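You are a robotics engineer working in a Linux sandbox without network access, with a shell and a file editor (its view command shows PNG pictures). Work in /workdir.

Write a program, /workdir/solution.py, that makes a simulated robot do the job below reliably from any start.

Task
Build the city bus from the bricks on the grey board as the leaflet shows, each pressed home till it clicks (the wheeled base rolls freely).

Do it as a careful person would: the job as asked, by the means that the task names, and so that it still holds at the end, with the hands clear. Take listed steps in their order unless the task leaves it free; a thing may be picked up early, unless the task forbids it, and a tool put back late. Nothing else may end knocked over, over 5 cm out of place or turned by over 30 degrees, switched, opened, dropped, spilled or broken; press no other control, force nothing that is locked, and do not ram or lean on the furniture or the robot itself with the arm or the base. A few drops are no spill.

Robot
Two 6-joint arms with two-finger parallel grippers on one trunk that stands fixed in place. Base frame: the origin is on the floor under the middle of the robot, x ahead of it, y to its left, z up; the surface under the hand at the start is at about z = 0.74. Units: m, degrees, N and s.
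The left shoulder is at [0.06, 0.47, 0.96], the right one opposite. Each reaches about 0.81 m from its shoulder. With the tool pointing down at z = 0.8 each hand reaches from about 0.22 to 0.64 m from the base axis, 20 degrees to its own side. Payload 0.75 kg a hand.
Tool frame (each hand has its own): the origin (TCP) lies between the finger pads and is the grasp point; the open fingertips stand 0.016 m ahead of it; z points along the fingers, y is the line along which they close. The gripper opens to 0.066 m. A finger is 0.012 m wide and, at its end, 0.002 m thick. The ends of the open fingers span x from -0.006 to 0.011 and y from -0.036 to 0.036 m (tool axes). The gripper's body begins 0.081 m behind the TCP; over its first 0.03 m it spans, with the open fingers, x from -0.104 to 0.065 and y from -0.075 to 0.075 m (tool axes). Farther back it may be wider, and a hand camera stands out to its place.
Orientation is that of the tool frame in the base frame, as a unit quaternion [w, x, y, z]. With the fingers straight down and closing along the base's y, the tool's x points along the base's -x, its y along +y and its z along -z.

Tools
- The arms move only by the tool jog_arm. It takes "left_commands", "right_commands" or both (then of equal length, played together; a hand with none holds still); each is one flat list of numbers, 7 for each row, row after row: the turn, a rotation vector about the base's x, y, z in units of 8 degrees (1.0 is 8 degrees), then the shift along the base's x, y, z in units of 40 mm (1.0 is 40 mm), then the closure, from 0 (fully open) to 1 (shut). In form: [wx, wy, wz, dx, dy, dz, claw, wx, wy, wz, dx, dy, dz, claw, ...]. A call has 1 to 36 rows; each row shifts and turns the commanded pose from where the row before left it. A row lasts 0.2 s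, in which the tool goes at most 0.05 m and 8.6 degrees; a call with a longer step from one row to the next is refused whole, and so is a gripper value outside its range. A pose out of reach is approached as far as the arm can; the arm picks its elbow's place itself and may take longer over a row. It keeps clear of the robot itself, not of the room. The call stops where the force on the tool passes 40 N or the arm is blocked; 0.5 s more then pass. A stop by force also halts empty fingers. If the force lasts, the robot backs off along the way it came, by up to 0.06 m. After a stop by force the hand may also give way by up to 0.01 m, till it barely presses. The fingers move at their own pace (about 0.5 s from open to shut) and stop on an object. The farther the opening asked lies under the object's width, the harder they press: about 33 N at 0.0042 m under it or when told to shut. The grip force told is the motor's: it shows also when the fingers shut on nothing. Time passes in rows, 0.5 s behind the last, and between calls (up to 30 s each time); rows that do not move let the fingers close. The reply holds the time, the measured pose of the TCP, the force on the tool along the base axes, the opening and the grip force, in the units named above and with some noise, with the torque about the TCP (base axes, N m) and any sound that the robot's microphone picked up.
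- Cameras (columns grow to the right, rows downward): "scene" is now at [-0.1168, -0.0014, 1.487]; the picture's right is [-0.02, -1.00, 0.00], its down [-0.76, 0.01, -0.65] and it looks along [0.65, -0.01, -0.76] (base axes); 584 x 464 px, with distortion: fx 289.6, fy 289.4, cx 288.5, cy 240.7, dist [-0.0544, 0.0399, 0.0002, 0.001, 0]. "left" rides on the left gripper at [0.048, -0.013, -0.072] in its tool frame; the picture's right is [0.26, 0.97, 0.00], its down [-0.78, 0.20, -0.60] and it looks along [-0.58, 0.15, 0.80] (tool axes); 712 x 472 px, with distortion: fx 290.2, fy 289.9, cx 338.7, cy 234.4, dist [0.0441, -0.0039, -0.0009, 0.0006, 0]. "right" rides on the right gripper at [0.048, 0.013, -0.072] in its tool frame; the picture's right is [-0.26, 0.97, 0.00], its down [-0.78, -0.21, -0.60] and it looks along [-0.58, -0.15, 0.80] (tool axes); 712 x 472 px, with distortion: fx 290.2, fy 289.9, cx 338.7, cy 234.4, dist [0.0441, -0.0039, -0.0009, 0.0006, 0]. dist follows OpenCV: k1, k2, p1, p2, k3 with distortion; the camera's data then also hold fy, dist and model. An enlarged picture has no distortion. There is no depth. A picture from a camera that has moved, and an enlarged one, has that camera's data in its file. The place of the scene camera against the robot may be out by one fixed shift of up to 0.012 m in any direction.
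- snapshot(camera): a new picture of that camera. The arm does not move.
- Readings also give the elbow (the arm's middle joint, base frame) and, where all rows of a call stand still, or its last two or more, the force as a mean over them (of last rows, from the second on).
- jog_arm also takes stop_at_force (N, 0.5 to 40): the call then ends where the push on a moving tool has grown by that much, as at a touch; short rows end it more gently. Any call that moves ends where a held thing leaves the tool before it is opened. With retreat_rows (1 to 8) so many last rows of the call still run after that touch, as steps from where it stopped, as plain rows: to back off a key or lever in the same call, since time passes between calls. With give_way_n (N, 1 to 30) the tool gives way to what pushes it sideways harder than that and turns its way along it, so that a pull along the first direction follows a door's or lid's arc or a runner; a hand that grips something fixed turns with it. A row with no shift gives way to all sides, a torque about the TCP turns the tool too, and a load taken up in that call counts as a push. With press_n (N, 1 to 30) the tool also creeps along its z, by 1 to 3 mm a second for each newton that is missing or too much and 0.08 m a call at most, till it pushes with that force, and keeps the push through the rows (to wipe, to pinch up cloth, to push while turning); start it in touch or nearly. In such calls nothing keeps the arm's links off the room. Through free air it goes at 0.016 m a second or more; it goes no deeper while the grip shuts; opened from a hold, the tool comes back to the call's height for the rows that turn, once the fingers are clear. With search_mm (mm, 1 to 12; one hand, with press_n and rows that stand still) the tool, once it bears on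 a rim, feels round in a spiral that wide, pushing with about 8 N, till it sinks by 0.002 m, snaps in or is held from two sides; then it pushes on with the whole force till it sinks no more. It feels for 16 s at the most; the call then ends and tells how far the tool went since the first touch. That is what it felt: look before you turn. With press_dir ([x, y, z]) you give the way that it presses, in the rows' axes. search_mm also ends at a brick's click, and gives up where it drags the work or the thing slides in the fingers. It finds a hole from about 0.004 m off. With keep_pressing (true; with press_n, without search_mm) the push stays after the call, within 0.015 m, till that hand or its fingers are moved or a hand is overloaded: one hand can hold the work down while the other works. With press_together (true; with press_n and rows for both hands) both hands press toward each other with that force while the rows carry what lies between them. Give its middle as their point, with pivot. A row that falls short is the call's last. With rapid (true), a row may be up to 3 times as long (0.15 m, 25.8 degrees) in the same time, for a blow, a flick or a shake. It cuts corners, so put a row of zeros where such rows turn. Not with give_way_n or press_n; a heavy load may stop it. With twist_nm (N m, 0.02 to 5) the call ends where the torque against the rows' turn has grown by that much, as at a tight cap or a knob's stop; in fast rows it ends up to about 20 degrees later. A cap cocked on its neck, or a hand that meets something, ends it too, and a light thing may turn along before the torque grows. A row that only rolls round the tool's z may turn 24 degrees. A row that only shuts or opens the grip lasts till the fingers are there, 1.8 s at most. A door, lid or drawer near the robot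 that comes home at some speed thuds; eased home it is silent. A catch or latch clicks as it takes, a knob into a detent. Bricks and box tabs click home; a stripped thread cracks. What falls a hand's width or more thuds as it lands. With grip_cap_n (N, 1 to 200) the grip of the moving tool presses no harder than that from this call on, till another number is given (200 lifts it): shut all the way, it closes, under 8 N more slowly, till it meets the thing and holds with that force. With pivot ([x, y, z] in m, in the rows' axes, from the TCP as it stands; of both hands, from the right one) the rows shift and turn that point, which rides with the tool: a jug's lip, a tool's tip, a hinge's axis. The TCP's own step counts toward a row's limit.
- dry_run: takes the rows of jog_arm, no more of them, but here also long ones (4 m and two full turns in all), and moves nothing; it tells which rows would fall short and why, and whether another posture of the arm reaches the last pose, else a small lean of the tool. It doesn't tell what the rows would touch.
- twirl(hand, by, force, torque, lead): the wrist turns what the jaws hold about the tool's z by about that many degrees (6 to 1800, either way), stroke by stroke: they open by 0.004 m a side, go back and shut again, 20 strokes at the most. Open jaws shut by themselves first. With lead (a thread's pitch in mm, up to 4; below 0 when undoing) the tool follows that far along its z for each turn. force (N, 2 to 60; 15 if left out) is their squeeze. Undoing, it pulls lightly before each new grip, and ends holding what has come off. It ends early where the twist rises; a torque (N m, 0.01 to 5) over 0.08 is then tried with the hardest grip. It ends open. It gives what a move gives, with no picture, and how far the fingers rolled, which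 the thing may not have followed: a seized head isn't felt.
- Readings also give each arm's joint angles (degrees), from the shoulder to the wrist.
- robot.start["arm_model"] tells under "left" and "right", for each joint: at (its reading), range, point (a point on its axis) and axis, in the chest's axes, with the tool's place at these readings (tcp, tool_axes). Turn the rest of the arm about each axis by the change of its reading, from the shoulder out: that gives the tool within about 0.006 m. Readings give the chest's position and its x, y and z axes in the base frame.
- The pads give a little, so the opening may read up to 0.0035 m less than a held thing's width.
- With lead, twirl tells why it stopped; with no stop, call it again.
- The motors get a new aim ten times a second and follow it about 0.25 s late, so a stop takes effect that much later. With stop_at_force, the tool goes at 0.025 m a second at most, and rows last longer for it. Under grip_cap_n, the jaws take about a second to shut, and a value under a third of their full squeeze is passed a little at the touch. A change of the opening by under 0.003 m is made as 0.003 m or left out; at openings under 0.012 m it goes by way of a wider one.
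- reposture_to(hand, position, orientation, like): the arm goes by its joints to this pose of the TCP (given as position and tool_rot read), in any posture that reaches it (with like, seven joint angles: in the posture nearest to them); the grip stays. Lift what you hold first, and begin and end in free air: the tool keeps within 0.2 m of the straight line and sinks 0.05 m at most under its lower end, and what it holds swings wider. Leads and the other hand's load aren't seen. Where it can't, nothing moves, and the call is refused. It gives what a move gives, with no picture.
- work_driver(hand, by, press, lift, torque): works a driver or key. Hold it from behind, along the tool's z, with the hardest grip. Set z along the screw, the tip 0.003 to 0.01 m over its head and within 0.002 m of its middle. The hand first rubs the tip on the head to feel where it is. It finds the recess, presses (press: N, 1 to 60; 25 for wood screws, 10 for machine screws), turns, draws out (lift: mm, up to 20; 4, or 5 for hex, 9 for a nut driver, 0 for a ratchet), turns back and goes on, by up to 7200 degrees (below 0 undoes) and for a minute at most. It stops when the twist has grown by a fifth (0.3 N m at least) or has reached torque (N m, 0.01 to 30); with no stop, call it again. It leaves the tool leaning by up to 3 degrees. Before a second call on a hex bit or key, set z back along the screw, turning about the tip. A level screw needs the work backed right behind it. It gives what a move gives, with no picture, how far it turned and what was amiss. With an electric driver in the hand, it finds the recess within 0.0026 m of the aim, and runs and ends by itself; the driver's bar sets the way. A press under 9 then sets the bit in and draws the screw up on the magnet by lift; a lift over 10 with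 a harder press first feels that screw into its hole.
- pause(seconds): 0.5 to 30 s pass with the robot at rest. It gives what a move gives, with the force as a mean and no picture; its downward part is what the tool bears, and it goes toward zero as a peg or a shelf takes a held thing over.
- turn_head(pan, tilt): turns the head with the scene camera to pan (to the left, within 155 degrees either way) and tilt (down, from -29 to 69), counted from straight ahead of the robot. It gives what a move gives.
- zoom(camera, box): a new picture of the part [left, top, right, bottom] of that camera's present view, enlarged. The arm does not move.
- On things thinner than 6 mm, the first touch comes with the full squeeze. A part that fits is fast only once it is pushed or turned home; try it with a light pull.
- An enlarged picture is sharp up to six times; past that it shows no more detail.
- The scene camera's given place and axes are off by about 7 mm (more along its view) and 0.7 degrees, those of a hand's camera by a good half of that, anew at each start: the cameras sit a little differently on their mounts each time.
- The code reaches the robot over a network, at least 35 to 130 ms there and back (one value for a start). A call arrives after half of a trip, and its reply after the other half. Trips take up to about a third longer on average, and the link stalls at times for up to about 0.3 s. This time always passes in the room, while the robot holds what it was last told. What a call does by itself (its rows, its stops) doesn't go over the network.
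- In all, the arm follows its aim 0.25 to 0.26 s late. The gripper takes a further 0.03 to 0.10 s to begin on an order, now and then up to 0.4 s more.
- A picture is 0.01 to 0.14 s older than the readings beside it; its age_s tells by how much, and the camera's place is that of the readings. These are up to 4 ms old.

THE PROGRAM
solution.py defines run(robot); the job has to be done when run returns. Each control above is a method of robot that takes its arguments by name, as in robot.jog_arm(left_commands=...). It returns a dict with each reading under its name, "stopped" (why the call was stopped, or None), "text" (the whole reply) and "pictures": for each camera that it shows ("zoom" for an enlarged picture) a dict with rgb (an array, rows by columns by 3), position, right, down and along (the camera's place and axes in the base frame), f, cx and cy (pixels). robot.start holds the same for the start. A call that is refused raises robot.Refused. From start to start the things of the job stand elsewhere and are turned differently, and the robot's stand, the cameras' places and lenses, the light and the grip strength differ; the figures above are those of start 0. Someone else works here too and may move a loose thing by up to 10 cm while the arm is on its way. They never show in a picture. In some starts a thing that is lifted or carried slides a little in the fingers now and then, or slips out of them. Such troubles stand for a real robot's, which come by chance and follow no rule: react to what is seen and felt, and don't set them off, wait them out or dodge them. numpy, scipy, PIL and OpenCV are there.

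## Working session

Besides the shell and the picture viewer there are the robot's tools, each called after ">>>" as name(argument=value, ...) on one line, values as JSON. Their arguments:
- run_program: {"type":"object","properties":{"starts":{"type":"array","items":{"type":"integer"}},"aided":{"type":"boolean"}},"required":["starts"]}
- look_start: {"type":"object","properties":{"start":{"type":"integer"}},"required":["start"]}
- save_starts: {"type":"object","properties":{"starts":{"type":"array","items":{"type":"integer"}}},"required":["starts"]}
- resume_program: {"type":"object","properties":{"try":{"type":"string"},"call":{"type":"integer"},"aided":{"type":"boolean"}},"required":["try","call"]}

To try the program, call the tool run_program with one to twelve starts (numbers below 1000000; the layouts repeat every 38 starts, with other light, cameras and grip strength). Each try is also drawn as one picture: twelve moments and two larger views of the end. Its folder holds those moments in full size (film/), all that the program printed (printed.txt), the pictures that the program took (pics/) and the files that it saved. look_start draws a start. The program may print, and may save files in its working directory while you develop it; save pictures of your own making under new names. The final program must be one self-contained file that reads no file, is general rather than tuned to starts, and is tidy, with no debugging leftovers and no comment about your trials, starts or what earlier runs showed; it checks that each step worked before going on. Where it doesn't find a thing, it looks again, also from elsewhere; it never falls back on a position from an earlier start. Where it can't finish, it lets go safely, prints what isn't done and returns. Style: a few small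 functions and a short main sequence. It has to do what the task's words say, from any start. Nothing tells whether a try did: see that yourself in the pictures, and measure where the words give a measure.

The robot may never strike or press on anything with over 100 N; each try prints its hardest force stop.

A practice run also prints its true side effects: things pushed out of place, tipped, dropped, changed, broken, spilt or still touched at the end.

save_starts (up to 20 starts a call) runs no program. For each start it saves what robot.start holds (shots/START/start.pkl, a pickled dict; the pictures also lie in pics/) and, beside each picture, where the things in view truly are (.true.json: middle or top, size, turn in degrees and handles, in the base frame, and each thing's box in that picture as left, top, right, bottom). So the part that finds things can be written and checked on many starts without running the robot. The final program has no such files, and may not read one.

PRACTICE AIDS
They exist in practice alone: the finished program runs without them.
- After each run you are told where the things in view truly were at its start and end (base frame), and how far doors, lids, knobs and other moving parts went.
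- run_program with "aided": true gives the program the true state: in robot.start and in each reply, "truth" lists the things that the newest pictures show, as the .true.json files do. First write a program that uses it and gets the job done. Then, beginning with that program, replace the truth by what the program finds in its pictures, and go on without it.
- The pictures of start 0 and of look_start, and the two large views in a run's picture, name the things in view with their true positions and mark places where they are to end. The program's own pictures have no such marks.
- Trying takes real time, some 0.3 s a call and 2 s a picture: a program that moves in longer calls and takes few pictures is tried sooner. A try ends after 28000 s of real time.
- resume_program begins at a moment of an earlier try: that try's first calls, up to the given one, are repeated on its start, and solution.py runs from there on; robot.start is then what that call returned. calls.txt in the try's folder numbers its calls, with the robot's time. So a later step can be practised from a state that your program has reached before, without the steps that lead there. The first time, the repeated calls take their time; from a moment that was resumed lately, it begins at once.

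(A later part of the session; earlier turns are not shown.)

```bash
cd /workdir; cat src/c_view.py src/d_arm.py
```

```text
# ---------------------------------------------------------------- pictures

def sample(image, pixels):
    """Bilinear values of an image at an array (a, b, 2) of pixels."""
    return cv2.remap(image, pixels.astype(np.float32), None, cv2.INTER_LINEAR)


@dataclass(order=True)
class Fit:
    """A shape's pose in a picture: merit weighs all the evidence, score is the share of edges found."""
    merit: float
    score: float
    pose: np.ndarray = field(compare=False)


class View:
    """An enlarged picture, its camera's pose and the edges in it."""

    def __init__(self, reply, camera=None):
        picture = reply["pictures"]["zoom"]
        self.rgb, self.focal = picture["rgb"], picture["f"]
        self.middle = np.array([picture["cx"], picture["cy"]])
        self.camera = self.told(picture) if camera is None else camera
        self.covered = np.zeros(self.rgb.shape[:2], np.uint8)
        tones = cv2.GaussianBlur(np.sqrt(self.rgb.astype(np.float32) + 6), (0, 0), 0.8)
        across, down = (cv2.Scharr(tones, -1, *order) / 32 for order in ((1, 0), (0, 1)))
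        self.edges = np.dstack([(across ** 2 - down ** 2).sum(2), 2 * (across * down).sum(2)])
        self.edges /= max(12 * np.median(norm(self.edges, axis=2)), 0.002)

    @staticmethod
    def told(picture):
        camera = frame(picture["position"])
        axes = np.transpose([picture[name] for name in ("right", "down", "along")])
        camera[:3, :3] = Rotation.from_matrix(axes).as_matrix()
        return camera

    def project(self, points):
        local = carry(inv(self.camera), points)
        return self.focal * local[..., :2] / np.maximum(local[..., 2:], 0.002) + self.middle

    def ground(self, pixels, level):
        """The points at a given height that some pixels show."""
        flat = (np.asarray(pixels, float) - self.middle) / self.focal
        rays = flat @ self.camera[:3, :2].T + self.camera[:3, 2]
        return self.camera[:3, 3] + rays * (level - self.camera[2, 3]) / rays[..., 2:]

    def paint(self, mask, points, value):
        """Fills the outline of some points in a mask."""
        return cv2.fillConvexPoly(mask, cv2.convexHull(self.project(points).round().astype(np.int32)), value)

    def shows(self, pixels):
        return sample(1 - self.covered, pixels[:, None])[:, 0] > 0

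    def visible(self, shape, pose, others=Shape()):
        """The edge samples of a shape that this picture should show."""
        eye, points = self.camera[:3, 3], carry(pose, shape.points)
        seen = self.shows(self.project(points))
        seen[seen] = ~(shape.at(pose) + others).hides(eye, points[seen])
        return shape.edges[seen]

    def trace(self, edges, pose):
        """Points in space, their pixels and the edges' normals in the picture."""
        points = carry(pose, edges[:, 0])
        pixels = self.project(points)
        along = unit(self.project(points + 1e-4 * edges[:, 1] @ pose[:3, :3].T) - pixels)
        return points, pixels, along[:, ::-1] * (1, -1)

    @staticmethod
    def response(edges, pixels, normals):
        """How strongly edges with these normals show at an array (edge, trial, 2) of pixels."""
        doubled = np.stack([normals[:, 0] ** 2 - normals[:, 1] ** 2, 2 * normals.prod(1)], 1)
        return (sample(edges, pixels) @ doubled[:, :, None].astype(np.float32))[..., 0]

    def support(self, edges, pose):
        """For each edge sample, 0 to 1: is there an edge right at it in the picture?"""
        _, pixels, normals = self.trace(edges, pose)
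        steps = np.array([-0.5, 0, 0.5, -2.5, 2.5])
        profile = self.response(self.edges, pixels[:, None] + steps[:, None] * normals[:, None], normals).clip(0)
        at, beside = profile[:, :3].max(1), profile[:, 3:].max(1)
        return at / (at + 1 + 0.5 * beside)

    def refine(self, shape, start, others=Shape(), blurs=(4, 2.5, 1.5, 1), degrees=4):
        """Pulls a shape onto the picture's edges; it is free by about a centimetre and so many degrees."""
        pose, stiffness = start, np.diag(np.repeat([0.01, degrees], 3) ** -2.0)
        for blur in blurs:
            edges = self.visible(shape, pose, others)
            if len(edges) < 20:
                return Fit(-np.inf, 0.0, start)
            for _ in range(5):
                slopes, offsets, weights = self.pulls(edges, pose, blur)
                drift = inv(start) @ pose
                push = slopes.T @ (weights * offsets) - stiffness @ np.r_[drift[:3, 3], turn_of(drift)]
                step = np.linalg.solve(slopes.T @ (weights[:, None] * slopes) + stiffness, push)
                pose = pose @ frame(step[:3], step[3:])
        support = self.support(edges, pose)
        return Fit(np.sum(support - 0.35), support.mean(), pose)

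    def pulls(self, edges, pose, blur):
        """Per edge sample: pixels moved per change of pose, way to the nearest edge, and trust."""
        points, pixels, normals = self.trace(edges, pose)
        steps = np.arange(-3 * blur, 3 * blur + 0.1, 0.5)
        profile = self.response(self.edges, pixels[:, None] + steps[:, None] * normals[:, None], normals).clip(0)
        before, here, after = profile[:, :-2], profile[:, 1:-1], profile[:, 2:]
        places = steps[1:-1] + 0.25 * ((after - before) / (2 * here - before - after + 1e-9)).clip(-1, 1)
        odds = np.where((here > before) & (here >= after), here / np.sqrt(1 + here), 0)
        odds = odds * np.exp(-0.5 * (places / blur) ** 2)
        total = odds.sum(1)
        local = np.concatenate([np.broadcast_to(np.eye(3), (len(edges), 3, 3)),
                                np.radians(np.cross(np.eye(3), edges[:, :1]))], 1)
        nudged = self.project(points[:, None] + 1e-5 * local @ pose[:3, :3].T) - pixels[:, None]
        slopes = (nudged * normals[:, None]).sum(2) / 1e-5
        return slopes, (odds * places).sum(1) / (total + 1e-9), total / (total + 1) / (8 * blur ** 2)

    def search(self, shape, poses, reach, others=Shape(), keep=4, blur=2.0):
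        """The best matches when each pose is slid across the picture by up to reach (m)."""
        soft = cv2.GaussianBlur(self.edges / (1 + norm(self.edges, axis=2, keepdims=True)), (0, 0), blur)
        found = []
        for pose in poses:
            edges = self.visible(shape, pose, others)
            if len(edges) < 20:
                continue
            points, pixels, normals = self.trace(edges[::1 + len(edges) // 300], pose)
            metres = carry(inv(self.camera), points)[:, 2].mean() / self.focal
            steps = np.arange(-np.ceil(reach / metres / blur), np.ceil(reach / metres / blur) + 1) * blur
            slides = np.dstack(np.meshgrid(steps, steps))
            scores = self.response(soft, pixels[:, None] + slides.reshape(-1, 2), normals)
            scores = scores.mean(0).reshape(len(steps), -1)
            for peak in zip(*np.nonzero(scores >= cv2.dilate(scores, np.ones((5, 5))))):
                found.append((scores[peak], pose, self.camera[:3, :2] @ slides[peak] * metres))
        found.sort(key=lambda match: -match[0])
        return [moved(pose, shift) for _, pose, shift in found[:keep]]

    def find(self, shape, poses, reach, others=Shape(), keep=4):
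        """The best fit near some poses, tried against its look-alikes: slightly rolled, or a stud further on."""
        trials = self.search(shape, poses, reach, others, keep) + poses[:1]
        best = max(self.refine(shape, trial, others) for trial in trials)
        top = shape.points[:, 2].max() * Z
        hops = [moved(np.eye(4), turn=angle * axis, about=top) for angle in (-7, -3, 3, 7) for axis in (X, Y)]
        hops += [frame(step * axis) for step in (-PITCH, PITCH) for axis in (X, Y)]
        for _ in range(4):
            rival = max(self.refine(shape, best.pose @ hop, others, (2, 1)) for hop in hops)
            if rival.merit <= best.merit + 2:
                break
            best = rival
        return best


# ---------------------------------------------------------------- arms

OPEN = 0.066
TIP = np.array([0.0033, 0, 0.0165])
DOWN = np.diag([-1.0, 1, -1, 1])
LOWEST = np.array([-100, -150, 12, -110, 8, -170])
HIGHEST = np.array([100, -10, 160, 110, 122, 170])
ROWS_PER_DEGREE = np.array([0.3, 0.3, 0.2, 0.15, 0.15, 0.15])
STIFFNESS = 300.0


class Arm:
    """One arm. Its poses are true ones: the readings, corrected by what its camera has seen."""

    def __init__(self, robot, side):
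        self.robot, self.side, self.reply = robot, side, robot.start
        model = robot.start["arm_model"][side]
        joints = np.vstack([np.array(model["point"])[1::2], model["tcp"]]) + robot.start["chest position"]
        self.shoulder, self.links = joints[0], norm(np.diff(joints, axis=0), axis=1)
        self.aim, self.claw = self.reading(), 0.0
        self.offset, self.twist = np.eye(4), np.eye(4)
        self.mount = inv(self.aim) @ View.told(robot.start["pictures"][side])
        self.sag = np.array([0, 0, -0.7, 0, 0.3, 0])
        self.friction = np.array([0.12, 0.8, 0.17, 0.15, 0.15, 0.05])

    def reading(self):
        pose = frame(self.reply[self.side + "_position"])
        pose[:3, :3] = Rotation.from_quat(np.roll(self.reply[self.side + "_tool_rot"], -1)).as_matrix()
        return pose

    def pose(self):
        return self.offset @ self.reading() @ self.twist

    def width(self):
        return self.reply[self.side + "_width"]

    def angles(self, poses):
        """Waist, shoulder, elbow and three wrist angles for one pose of the tool, or for many."""
        poses = inv(self.offset) @ poses @ inv(self.twist)
        upper, fore, hand = self.links
        x, y, z = (poses[..., :3, 3] - hand * poses[..., :3, 2] - self.shoulder).T
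        bend = np.arccos(np.clip((x * x + y * y + z * z - upper ** 2 - fore ** 2) / (2 * upper * fore), -1, 1))
        dip = -np.arctan2(z, np.hypot(x, y)) - np.arctan2(fore * np.sin(bend), upper + fore * np.cos(bend))
        forearm = Rotation.from_euler("ZY", np.transpose([np.arctan2(y, x), dip + bend]))
        wrist = forearm.inv() * Rotation.from_matrix((poses @ frame(turn=-90 * Y))[..., :3, :3])
        return np.degrees([np.arctan2(y, x), dip, bend, *wrist.as_euler("XYX").T]).T

    def place(self, angles):
        """The reading that belongs to some angles."""
        pose = frame(self.shoulder)
        for axis, angle, length in zip((Z, Y, Y, X, Y, X), angles, (0, *self.links[:2], 0, 0, self.links[2])):
            pose = pose @ frame(turn=axis * angle) @ frame(length * X)
        return pose @ frame(turn=90 * Y)

    def strain(self, poses):
        """Grows as poses near the joints' limits."""
        angles = self.angles(poses)
        return (10 / np.maximum([angles - LOWEST, HIGHEST - angles], 1e-3)).sum((0, -1))

    def rows_to(self, aim):
        shift, turn = gap(self.aim, aim)
        count = int(max(norm(shift) / 0.048, norm(turn) / 8.4)) + 1
        shift, turn = np.round(shift / count, 4), turn / count
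        self.aim = moved(self.aim, count * shift, count * turn)
        return [[*(turn / 8), *(shift / 0.04), self.claw]] * count

    def play(self, rows):
        rows = rows + self.rows_to(self.aim)
        for first in range(0, len(rows), 36):
            self.reply = self.robot.jog_arm(**{self.side + "_commands": np.ravel(rows[first:first + 36]).tolist()})
            if self.reply["stopped"]:
                self.aim = self.reading()
                return False
        return True

    def go(self, *poses, learn=True):
        """Moves through poses, leading each joint by its sag and friction, which it learns in free air."""
        rows, goal = [], self.angles(self.pose())
        for pose in poses:
            start, goal = goal, self.angles(pose)
            way = np.clip((goal - start) / 0.06, -1, 1)
            count = int(norm((goal - start) * ROWS_PER_DEGREE)) + 2
            for part in np.sin(np.linspace(0, np.pi / 2, count + 1)[1:]) ** 2:
                rows += self.rows_to(self.place(start + part * (goal - start) + self.sag + way * self.friction))
        free = self.play(rows)
        if free and learn:
            short = np.clip(goal - self.angles(self.pose()), -1, 1) * (abs(way) == 1)
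            self.sag += 0.5 * short
            self.friction = np.maximum(self.friction + 0.12 * short * way, 0)
        return free

    def push(self, force):
        """Bears straight down where the tool stands; no force lets the joints go slack."""
        angles = self.angles(self.pose())
        levers = [self.place(angles)[2, 3] - self.place(angles + step)[2, 3] for step in np.eye(6)] / np.radians(1)
        lead = np.degrees(force * levers / STIFFNESS) + self.friction * np.clip(force * levers, -1, 1)
        return self.play(self.rows_to(self.place(angles + self.sag + lead)))

    def grip(self, width):
        self.claw = 1 - width / OPEN
        self.play(self.rows_to(self.aim))

    def look(self):
        height, width = self.robot.start["pictures"][self.side]["rgb"].shape[:2]
        view = View(self.robot.zoom(camera=self.side, box=[0, 0, width, height]), self.pose() @ self.mount)
        for hull in finger_hulls(self.width()):
            view.paint(view.covered, carry(self.pose(), hull), 1)
        return view

    def calibrate(self):
        """Finds how the camera sits on the hand, from where it sees the open fingers."""
        view = View(self.robot.zoom(camera=self.side, box=[160, 80, 540, 332]), self.mount)
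        fingers = finger_shape(self.width())
        trials = view.search(fingers, [frame(depth * Z) for depth in np.arange(-0.012, 0.013, 0.001)], 0.014)
        best = max(view.refine(fingers, trial, [0.01] * 3 + [0.3] * 3) for trial in trials)
        self.mount = inv(best.pose) @ self.mount
        return best
```

```bash
cd /workdir; cat src/e_survey.py; cat dev.py; cat exp/dbg.py; cat tmp/t9.py
```

```text
# ---------------------------------------------------------------- looking over the table

TABLE, BOARD_HEIGHT = 0.74, 0.006
BOARD = Kind("grey", "board", prism([(-0.38, -BOARD_HEIGHT), (0.38, -BOARD_HEIGHT), (0.38, 0), (-0.38, 0)], 0.31))
FOUND = 0.45


def colour_mask(view, colour):
    """Where a colour shows. White on a white table is told by its corners alone."""
    hue, vivid, light = cv2.split(cv2.cvtColor(cv2.blur(view.rgb, (3, 3)), cv2.COLOR_RGB2HSV).astype(np.float32))
    light /= np.percentile(light, 70)
    hues = {"red": 0, "yellow": 23, "blue": 110}
    if colour in hues:
        mask = (abs((hue - hues[colour] + 90) % 180 - 90) < 9) & (vivid > 150) & (light > 0.15)
    elif colour == "black":
        mask = (light < 0.3) & (vivid < 150)
    else:
        pale = cv2.erode(np.uint8((vivid < 80) & (cv2.blur(light, (5, 5)) > 0.4)), np.ones((7, 7)))
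        mask = (cv2.cornerMinEigenVal(light, 5) > 0.0002) & (pale > 0)
    return cv2.morphologyEx(np.uint8(mask), cv2.MORPH_CLOSE, np.ones((11, 11)))


def resting_poses(kind, point):
    """The ways in which a piece may lie on the table with its middle at a point."""
    sides = [0 * X, 90 * X, 90 * Y, 180 * X] + [-90 * X, -90 * Y, 141 * X] * (kind is BONNET)
    middle = frame(-kind.shape.box()[0])
    return [frame(point, yaw * Z) @ frame(turn=side) @ middle
            for side in sides[:1 if kind.colour == "black" else None] for yaw in range(0, 360, 8)]


class Table:
    """What lies where, as the head's camera sees it."""

    def __init__(self, robot):
        self.robot, self.things, self.steps = robot, [], 0
        self.turn_head(0)
        places = lattice(np.arange(0.36, 0.62, 0.04), np.arange(-0.2, 0.21, 0.04), [TABLE], range(-6, 7, 3))
        top = Shape([BOARD.shape.edges[BOARD.shape.points[:, 2] == 0][::4]])
        fit = self.whole.find(top, [frame(place[:3], place[3] * Z) for place in places], 0.025)
        if fit.score < FOUND:
            raise Setback("the grey board is not in sight")
        self.board = Thing(BOARD, self.lowered(levelled(fit.pose), fit.pose[:3, 3], TABLE + BOARD_HEIGHT))

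    def turn_head(self, pan):
        self.robot.turn_head(pan=pan, tilt=52)
        self.size = np.array(self.robot.start["pictures"]["scene"]["rgb"].shape[1::-1])
        self.whole = View(self.robot.zoom(camera="scene", box=[0, 0, *self.size.tolist()]))

    def look(self, point, span):
        """An enlarged picture, about span metres wide, around a point."""
        half = self.whole.focal * span / 2 / carry(inv(self.whole.camera), point)[2] * self.size / self.size[0]
        middle = np.clip(self.whole.project(point), half, self.size - half)
        return View(self.robot.zoom(camera="scene", box=np.r_[middle - half, middle + half].round().tolist()))

    def lowered(self, pose, point, level):
        """A pose slid along the line of sight until one of its points is at a level."""
        return moved(pose, self.whole.ground(self.whole.project(point), level) - point)

    def settled(self, kind, pose):
        """A fitted piece, set on the board or on the table beside it."""
        if norm(gap(pose, levelled(pose))[1]) < 3:
            pose = levelled(pose)
        points = carry(pose, kind.shape.points)
        lowest = points[points[:, 2] < points[:, 2].min() + 0.001].mean(0)
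        foot = self.whole.ground(self.whole.project(lowest), TABLE + BOARD_HEIGHT)
        return Thing(kind, self.lowered(pose, lowest, TABLE + BOARD_HEIGHT * (self.inside_board(foot) > 0)))

    def inside_board(self, points):
        return (BOARD.shape.box()[1] / 2 - abs(carry(inv(self.board.pose), points)))[..., :2].min(-1)

    def patches(self, views, colour):
        """The middles and radii of patches of a colour that no known thing explains, largest first."""
        found = []
        for side, view in views:
            strip = lattice((-0.23, 0.26), (side - 0.24, side + 0.24), [0]) + self.board.pose[:3, 3]
            mask = colour_mask(view, colour) & view.paint(0 * view.covered, strip, 1)
            for thing in self.things:
                mask &= cv2.erode(view.paint(1 - view.covered, thing.body().points, 0), np.ones((7, 7)))
            _, _, stats, middles = cv2.connectedComponentsWithStats(mask)
            for (_, _, width, height, area), point in zip(stats[1:], view.ground(middles[1:], TABLE + 0.02)):
                metres = norm(point - view.camera[:3, 3]) / view.focal
                if area * metres ** 2 > 0.008 ** 2 and abs(point[1] - self.board.pose[1, 3] - side) < 0.16:
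                    weight = area * np.exp(min(self.inside_board(point), 0) / 0.05)
                    found.append((weight, point, max(width, height) * metres / 2))
        return [patch[1:] for patch in sorted(found, key=lambda patch: -patch[0])]

    def recognise(self, kinds, point, radius):
        """The piece, of one of these kinds, that a close look at a patch shows."""
        view, others = self.look(point, 0.28), bodies(self.things)
        view.edges *= cv2.dilate(colour_mask(view, kinds[0].colour), np.ones((25, 25)))[..., None] | (kinds[0].colour in ("black", "white"))
        reach = np.clip(0.6 * radius, 0.025, 0.05)
        fits = {kind: view.find(kind.shape, resting_poses(kind, point), reach, others, 12) for kind in set(kinds)}
        kind = max(fits, key=fits.get)
        return self.settled(kind, fits[kind].pose) if fits[kind].score > FOUND else None

    def survey(self):
        """Finds the bus and the loose pieces: first where they last lay, then by their colours."""
        missing = [bus_after(self.steps)] + [step.kind for step in LEAFLET[self.steps:]]
        views = [(side, self.look(self.board.pose[:3, 3] + side * Y, 0.56)) for side in (-0.45, -0.15, 0.15, 0.45)]
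        self.things = []
        for colour in ("black", "blue", "red", "yellow", "white"):
            passed = 0
            while kinds := [kind for kind in missing if kind.colour == colour]:
                patches = self.patches(views, colour)[passed:6]
                if not patches:
                    break
                if thing := self.recognise(kinds, *patches[0]):
                    self.things.append(thing)
                    missing.remove(thing.kind)
                else:
                    passed += 1


import glob, pickle, sys, time, json
for f in sorted(glob.glob('/workdir/src/[a-y]_*.py')): exec(compile(open(f).read(), f, 'exec'))
np.set_printoptions(precision=2, suppress=True, linewidth=200)
def draw(v, shape, pose, im=None, others=None, col=(0,255,0), up=2):
    if im is None: im=cv2.resize(v.rgb[:,:,::-1],None,fx=up,fy=up,interpolation=cv2.INTER_CUBIC)
    e=v.visible(shape,pose,others or Shape())
    if len(e)==0: return im
    for p in v.trace(e,pose)[1]:
        cv2.circle(im,tuple(np.round(((p+0.5)*up-0.5)*8).astype(int)),6,col,-1,cv2.LINE_AA,3)
    return im
def grid(ims,cols,out='/workdir/tmp/a.png',w=None):
    if w: ims=[cv2.resize(i,(w,int(i.shape[0]*w/i.shape[1])),interpolation=cv2.INTER_AREA) for i in ims]
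    H=max(i.shape[0] for i in ims); W=max(i.shape[1] for i in ims)
    ims=[np.pad(i,((0,H-i.shape[0]),(0,W-i.shape[1]),(0,0))) for i in ims]
    while len(ims)%cols: ims.append(np.zeros_like(ims[0]))
    cv2.imwrite(out,np.vstack([np.hstack(ims[i:i+cols]) for i in range(0,len(ims),cols)]))
SH={'black wheeled base':base_shape(),'blue one-by-eight brick':brick_shape(8,1,BRICK),'red two-by-four sloped brick':slope_shape(),
 'yellow one-by-four window frame':window_shape(),'white one-by-four window frame':window_shape(),'red four-by-four building plate':brick_shape(4,4,PLATE),'yellow one-by-two brick':brick_shape(2,1,BRICK)}
def tpose(t):
    return frame((*t['centre'][:2],t['foot_top_z'][0]),(0,0,t['yaw']+(90 if 'slope' in t['name'] else 0)))
def load(run):
    L=pickle.load(open(f'/workdir/runs/{run}/log.pkl','rb')); return L
def view_of(l):
    v=View(dict(rgb=cv2.imdecode(l['png'],1),f=l['f'],cx=l['middle'][0],cy=l['middle'][1]),l['camera']); v.covered=cv2.imdecode(l['covered'],0)
    return v,[(Shape([e.astype(float)],s),P) for e,s,P in l['fits']]
def pic(l):
    z=dict(l['pic']); z['rgb']=cv2.imdecode(z['rgb'],1); return z
class Fake:
    """replays scene zooms of run 010 by warping the stored pictures"""
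    def __init__(s,n):
        s.start=pickle.load(open(f'/workdir/shots/{n}/start.pkl','rb')); L=[l for l in load(f'010_start{n}') if 'pic' in l]; s.P=[pic(l) for l in L]; s.truth=L[0]['truth']; s.n=0
    def turn_head(s,**k): pass
    def zoom(s,camera,box):
        s.n+=1; W=s.P[0]; k=584/(box[2]-box[0]); z=dict(W,f=W['f']*k,cx=(W['cx']-box[0])*k,cy=(W['cy']-box[1])*k); out=np.zeros((464,584,3),np.uint8)
        K=lambda p:np.array([[p['f'],0,p['cx']],[0,p['f'],p['cy']],[0,0,1]])@np.array([p[a] for a in('right','down','along')])
        def cost(p):
            c=K(p)@inv(K(z))@(292,232,1); return norm(c[:2]/c[2]-(292,232))/150+abs(np.log(p['f']/z['f']))*2
        for p in sorted(s.P,key=cost)[::-1]: cv2.warpPerspective(p['rgb'],K(z)@inv(K(p)),(584,464),out,cv2.INTER_CUBIC,cv2.BORDER_TRANSPARENT)
        z['rgb']=out; return {'pictures':{'zoom':z}}
import pickle, time
np.set_printoptions(precision=2, suppress=True, linewidth=220)
LOG=[]
def mm(T): return '%s %s'%(T[:3,3]*1000,turn_of(T))
def keep(tag,view,*fits):
    LOG.append(dict(tag=tag,png=cv2.imencode('.png',view.rgb)[1],f=view.focal,middle=view.middle,camera=view.camera.copy(),covered=cv2.imencode('.png',view.covered)[1],fits=[(s.edges.astype('f4'),s.solids,P) for s,P in fits]))
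    im=view.rgb[:,:,::-1].copy(); im[view.covered>0]=im[view.covered>0]//2+np.uint8([60,0,60])
    for i,(sh,P) in enumerate(fits):
        e=view.visible(sh,P,sum((s.at(p) for j,(s,p) in enumerate(fits) if j!=i),Shape()))
        if len(e):
            for p in view.trace(e,P)[1].round().astype(int): im[min(p[1],im.shape[0]-1),min(p[0],im.shape[1]-1)]=[(0,255,0),(255,255,0),(255,0,255)][i%3]
    cv2.imwrite('v%03d_%s.jpg'%(len(LOG)-1,tag),im,[cv2.IMWRITE_JPEG_QUALITY,92])
def extra(r): return {k:v for k,v in r.items() if not k.startswith(('left_','right_','chest','head','text','truth','pictures','right joints','left joints'))}
def state(a): r=a.reply; return 'F %s w %.1f g %s %s'%(r.get(a.side+'_mean force',r[a.side+'_wrist_force']),a.width()*1000,r[a.side+'_finger_force'],extra(r))
exec(open('dev.py').read())
f0=View.find; S=[]
def f1(s,*a,**k): r=f0(s,*a,**k); S.append('%.2f/%d'%(r.score,max(r.merit,-999))); return r
View.find=f1
ims=[]
for n in map(int,sys.argv[1:]):
    R=Fake(n); t=time.time(); S.clear(); T=Table(R); t1=time.time(); T.survey(); print(n,'board',T.board.pose[:3,3]*1000,'t %.1f %.1f'%(t1-t,time.time()-t1),'pics',R.n,'n',len(T.things),' '.join(S))
    o=[]
    for th in T.things:
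        c=carry(th.pose,th.kind.shape.box()[0]); u=min(R.truth,key=lambda u:norm(c-u['centre'])); o.append('%s %s %d/%d'%(th.kind.colour[:3],((c-u['centre'])*1000).round().astype(int).tolist(),np.degrees(np.arccos(min(1,th.pose[2,2]))),u['tilt']))
    print('   ','; '.join(o))
    for y in(.25,-.3):
        v=T.look(np.array([.47,y,.75]),.58); im=None
        for th in T.things+[T.board]: im=draw(v,th.kind.shape,th.pose,im,up=1)
        ims.append(im[40:400])
grid(ims,2 if len(ims)<7 else 4)
```

View /workdir/start0/pics/000_scene.png

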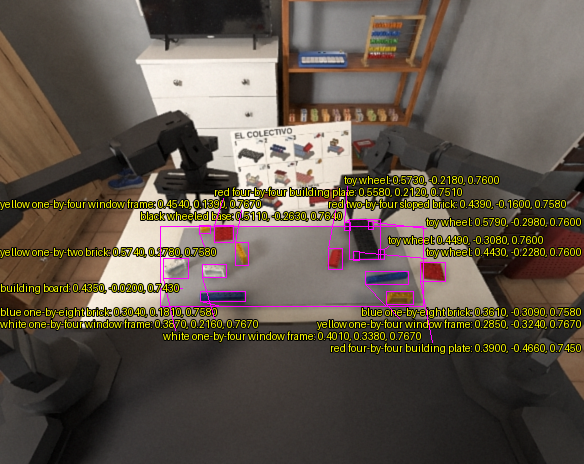

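```bash
cd /workdir; cat exp/e4.py; echo -----; cat exp/e6.py; echo ----; cat exp/e9.py; cat tmp/lay.py; python tmp/t9.py 6
```

```text
def run(robot):
  try:
    th=[t for t in robot.start['truth'] if 'size' in t]
    a=Arm(robot,'right'); P,s=a.calibrate(); print('calib',mm(P),s)
    sh=brick_shape(8,1,BRICK); bus=base_shape(); B=tpose(th[0])@frame(turn=(0,0,180))
    H=pick(a,sh,tpose(th[1])@frame(turn=(0,0,180)),0.006,BRICK+STUD_HEIGHT,want=-60)
    slot=frame((-PITCH,-1.5*PITCH,DECK))
    H,B=hover(a,sh,H,bus,B,slot)
    for i in range(18):
        ok=a.play(a.rows_to(moved(a.aim,-Z*0.0015),0.002)+a.still(2)); H,B,s=both(a,sh,H,bus,B,'press'); print(i,s,mm(inv(B@slot)@a.pose()@H),'B',B[:3,3]*1000,'H',H[:3,3]*1000,state(a))
        if not ok: break
    P=a.pose()@H; a.grip(0.026); a.travel(moved(a.pose(),Z*0.08)); a.grip(OPEN)
    H,B,s=both(a,sh,inv(a.pose())@P,bus,B,'end'); print('end',s,mm(inv(B@slot)@a.pose()@H))
  finally: pickle.dump(LOG,open('log.pkl','wb'))
-----
class Kin:
    def __init__(s,m,chest):
        k=[0,1,3,4,5,6]; s.at=np.array(m['at'])[k]; s.pt=np.array(m['point'])[k]+chest; s.ax=unit(np.array(m['axis'])[k]); s.rng=np.array(m['range'])[k]
        s.T=frame(np.array(m['tcp'])+chest); s.T[:3,:3]=Rotation.from_matrix(np.array(m['tool_axes']).T).as_matrix()
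    def fk(s,q):
        T=np.eye(4); P=[];A=[]
        for p,a,d in zip(s.pt,s.ax,q-s.at):
            P.append(carry(T,p)); A.append(T[:3,:3]@a); T=T@frame(p,a*d)@frame(-p)
        T=T@s.T; A=np.array(A)
        return T,np.vstack([np.cross(A,T[:3,3]-np.array(P)).T,A.T])
    def ik(s,T,q):
        q=np.array(q,float)
        for i in range(10):
            F,J=s.fk(q); d,w=gap(F,T); q+=np.degrees(np.linalg.solve(J,np.r_[d,np.radians(w)]))
        return q
def run(robot):
    a=Arm(robot,'right'); K=Kin(robot.start['arm_model']['right'],np.array(robot.start['chest position']))
    a.travel(frame((0.42,-0.14,0.88))@DOWN)
    q=np.array(a.reply['right_joint angles'])[JOINTS]; qc=K.ik(a.aim,q); out=[]
    d=np.array([0.04,0.15,0.15,0.15,0.15,0.15])
    for sgn in [1]*18+[0]*3+[-1]*32+[0]*3+[1]*26:
        qc=qc+sgn*d; a.play(a.rows_to(K.fk(qc)[0],0.04)+(a.still(5) if sgn==0 else []))
        q=np.array(a.reply['right_joint angles'])[JOINTS]; out.append((qc,K.ik(a.reading(),q),q))
    np.save('ramp.npy',np.array(out))
----
def run(robot):
    a=Arm(robot,'right'); T=frame((0.42,-0.13,0.84),(0,0,120))@DOWN
    rad=unit((T[:3,3]-a.shoulder)*(1,1,0)); tan=np.cross(Z,rad); M=np.array([rad,tan,Z]); rng=np.random.default_rng(0)
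    a.go(moved(T,.05*Z)); a.go(T)
    for tag,h,l in(('lean',.012,.9),('none',.012,0),('big',.016,1.8),('lean',.012,.9)):
        E=[]
        for i in range(18):
            P=moved(T,rng.normal(0,.001,3),rng.normal(0,.3,3)); fr=a.friction.copy(); sg=a.sag.copy()
            a.go(moved(P,h*Z,l*(tan-rad+Z)),P); E.append(np.r_[M@gap(P,a.pose())[0]*1000,gap(P,a.pose())[1]]); a.friction=fr
            if i>3: a.sag=sg
        E=np.array(E)[4:]; print(tag,E.mean(0),E.std(0),'sag',a.sag)
    for k in range(2):
        for i in range(6): a.go(frame((.35,-.47,1.0))@DOWN,moved(T,.1*Z,(0,0,-200)),moved(T,.05*Z))
        for i in range(5): a.go(moved(T,h*Z,l*(tan-rad+Z)),T)
        print('lag',a.angles(a.aim)-a.angles(a.pose()))
    P=moved(T,.06*Z); a.reply=robot.reposture_to(hand='right',position=P[:3,3].tolist(),orientation=np.roll(Rotation.from_matrix(P[:3,:3]).as_quat(),1).tolist(),like=a.reply['right_joint angles']); a.aim=P; print(extra(a.reply),gap(P,a.pose()))
    for i in range(5): a.go(moved(T,h*Z,l*(tan-rad+Z)),T)
    print('lag',a.angles(a.aim)-a.angles(a.pose()))
exec(open('dev.py').read())
ims=[]
for s in range(20):
    th=json.load(open(f'shots/{s}/pics/000_scene.true.json'))['things']
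    for h in('left','right'):
        for t in json.load(open(f'shots/{s}/pics/000_{h}.true.json'))['things']:
            if not any(t['centre']==u['centre'] for u in th): th.append(t)
    im=np.full((300,480,3),255,np.uint8)
    px=lambda p:(int(240-p[1]*400),int(300-(p[0]-0.05)*400))
    th=[t for t in th if 'size' in t]; th.sort(key=lambda t:-t['size'][0])
    for t in th:
        T=frame(t['centre'],(0,0,t['yaw'])); a,b=t['size'][0]/2,t['size'][1]/2
        col={'bla':(0,0,0),'blu':(255,0,0),'red':(0,0,255),'yel':(0,200,255),'whi':(200,100,200),'bui':(200,200,200)}.get(t['name'][:3],(0,160,0))
        cv2.fillConvexPoly(im,np.int32([px(p) for p in carry(T,[(a,b,0),(a,-b,0),(-a,-b,0),(-a,b,0)])]),col)
    for y in(-.47,.47):
        for r in (.25,.45,.595): cv2.circle(im,px((.06,y)),int(r*400),(0,150,0),1)
    cv2.putText(im,f'{s} n={len(th)}',(5,20),0,.6,(0,0,0),1); cv2.rectangle(im,(0,0),(479,299),(0,0,0)); ims.append(im)
grid(ims,4,'tmp/b.png')
6 board [511.39   0.25 746.  ] t 0.4 33.0 pics 16 n 11 0.63/99 0.71/737 0.75/249 0.81/282 0.58/92 0.73/322 0.56/80 0.74/330 0.77/169 0.82/66 0.82/230 0.51/22 0.66/106 0.76/29 0.79/214 0.76/194
    bla [29, -1, -6] 0/0; blu [17, 0, 0] 0/0; blu [20, 11, 0] 0/0; red [19, 7, 0] 0/0; red [19, 1, 0] 0/0; red [18, 2, 0] 0/0; yel [21, 7, 0] 0/0; yel [-115, -89, 3] 179/0; yel [-119, -81, -2] 90/0; whi [21, 10, 0] 0/0; whi [25, 10, 0] 0/0
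```

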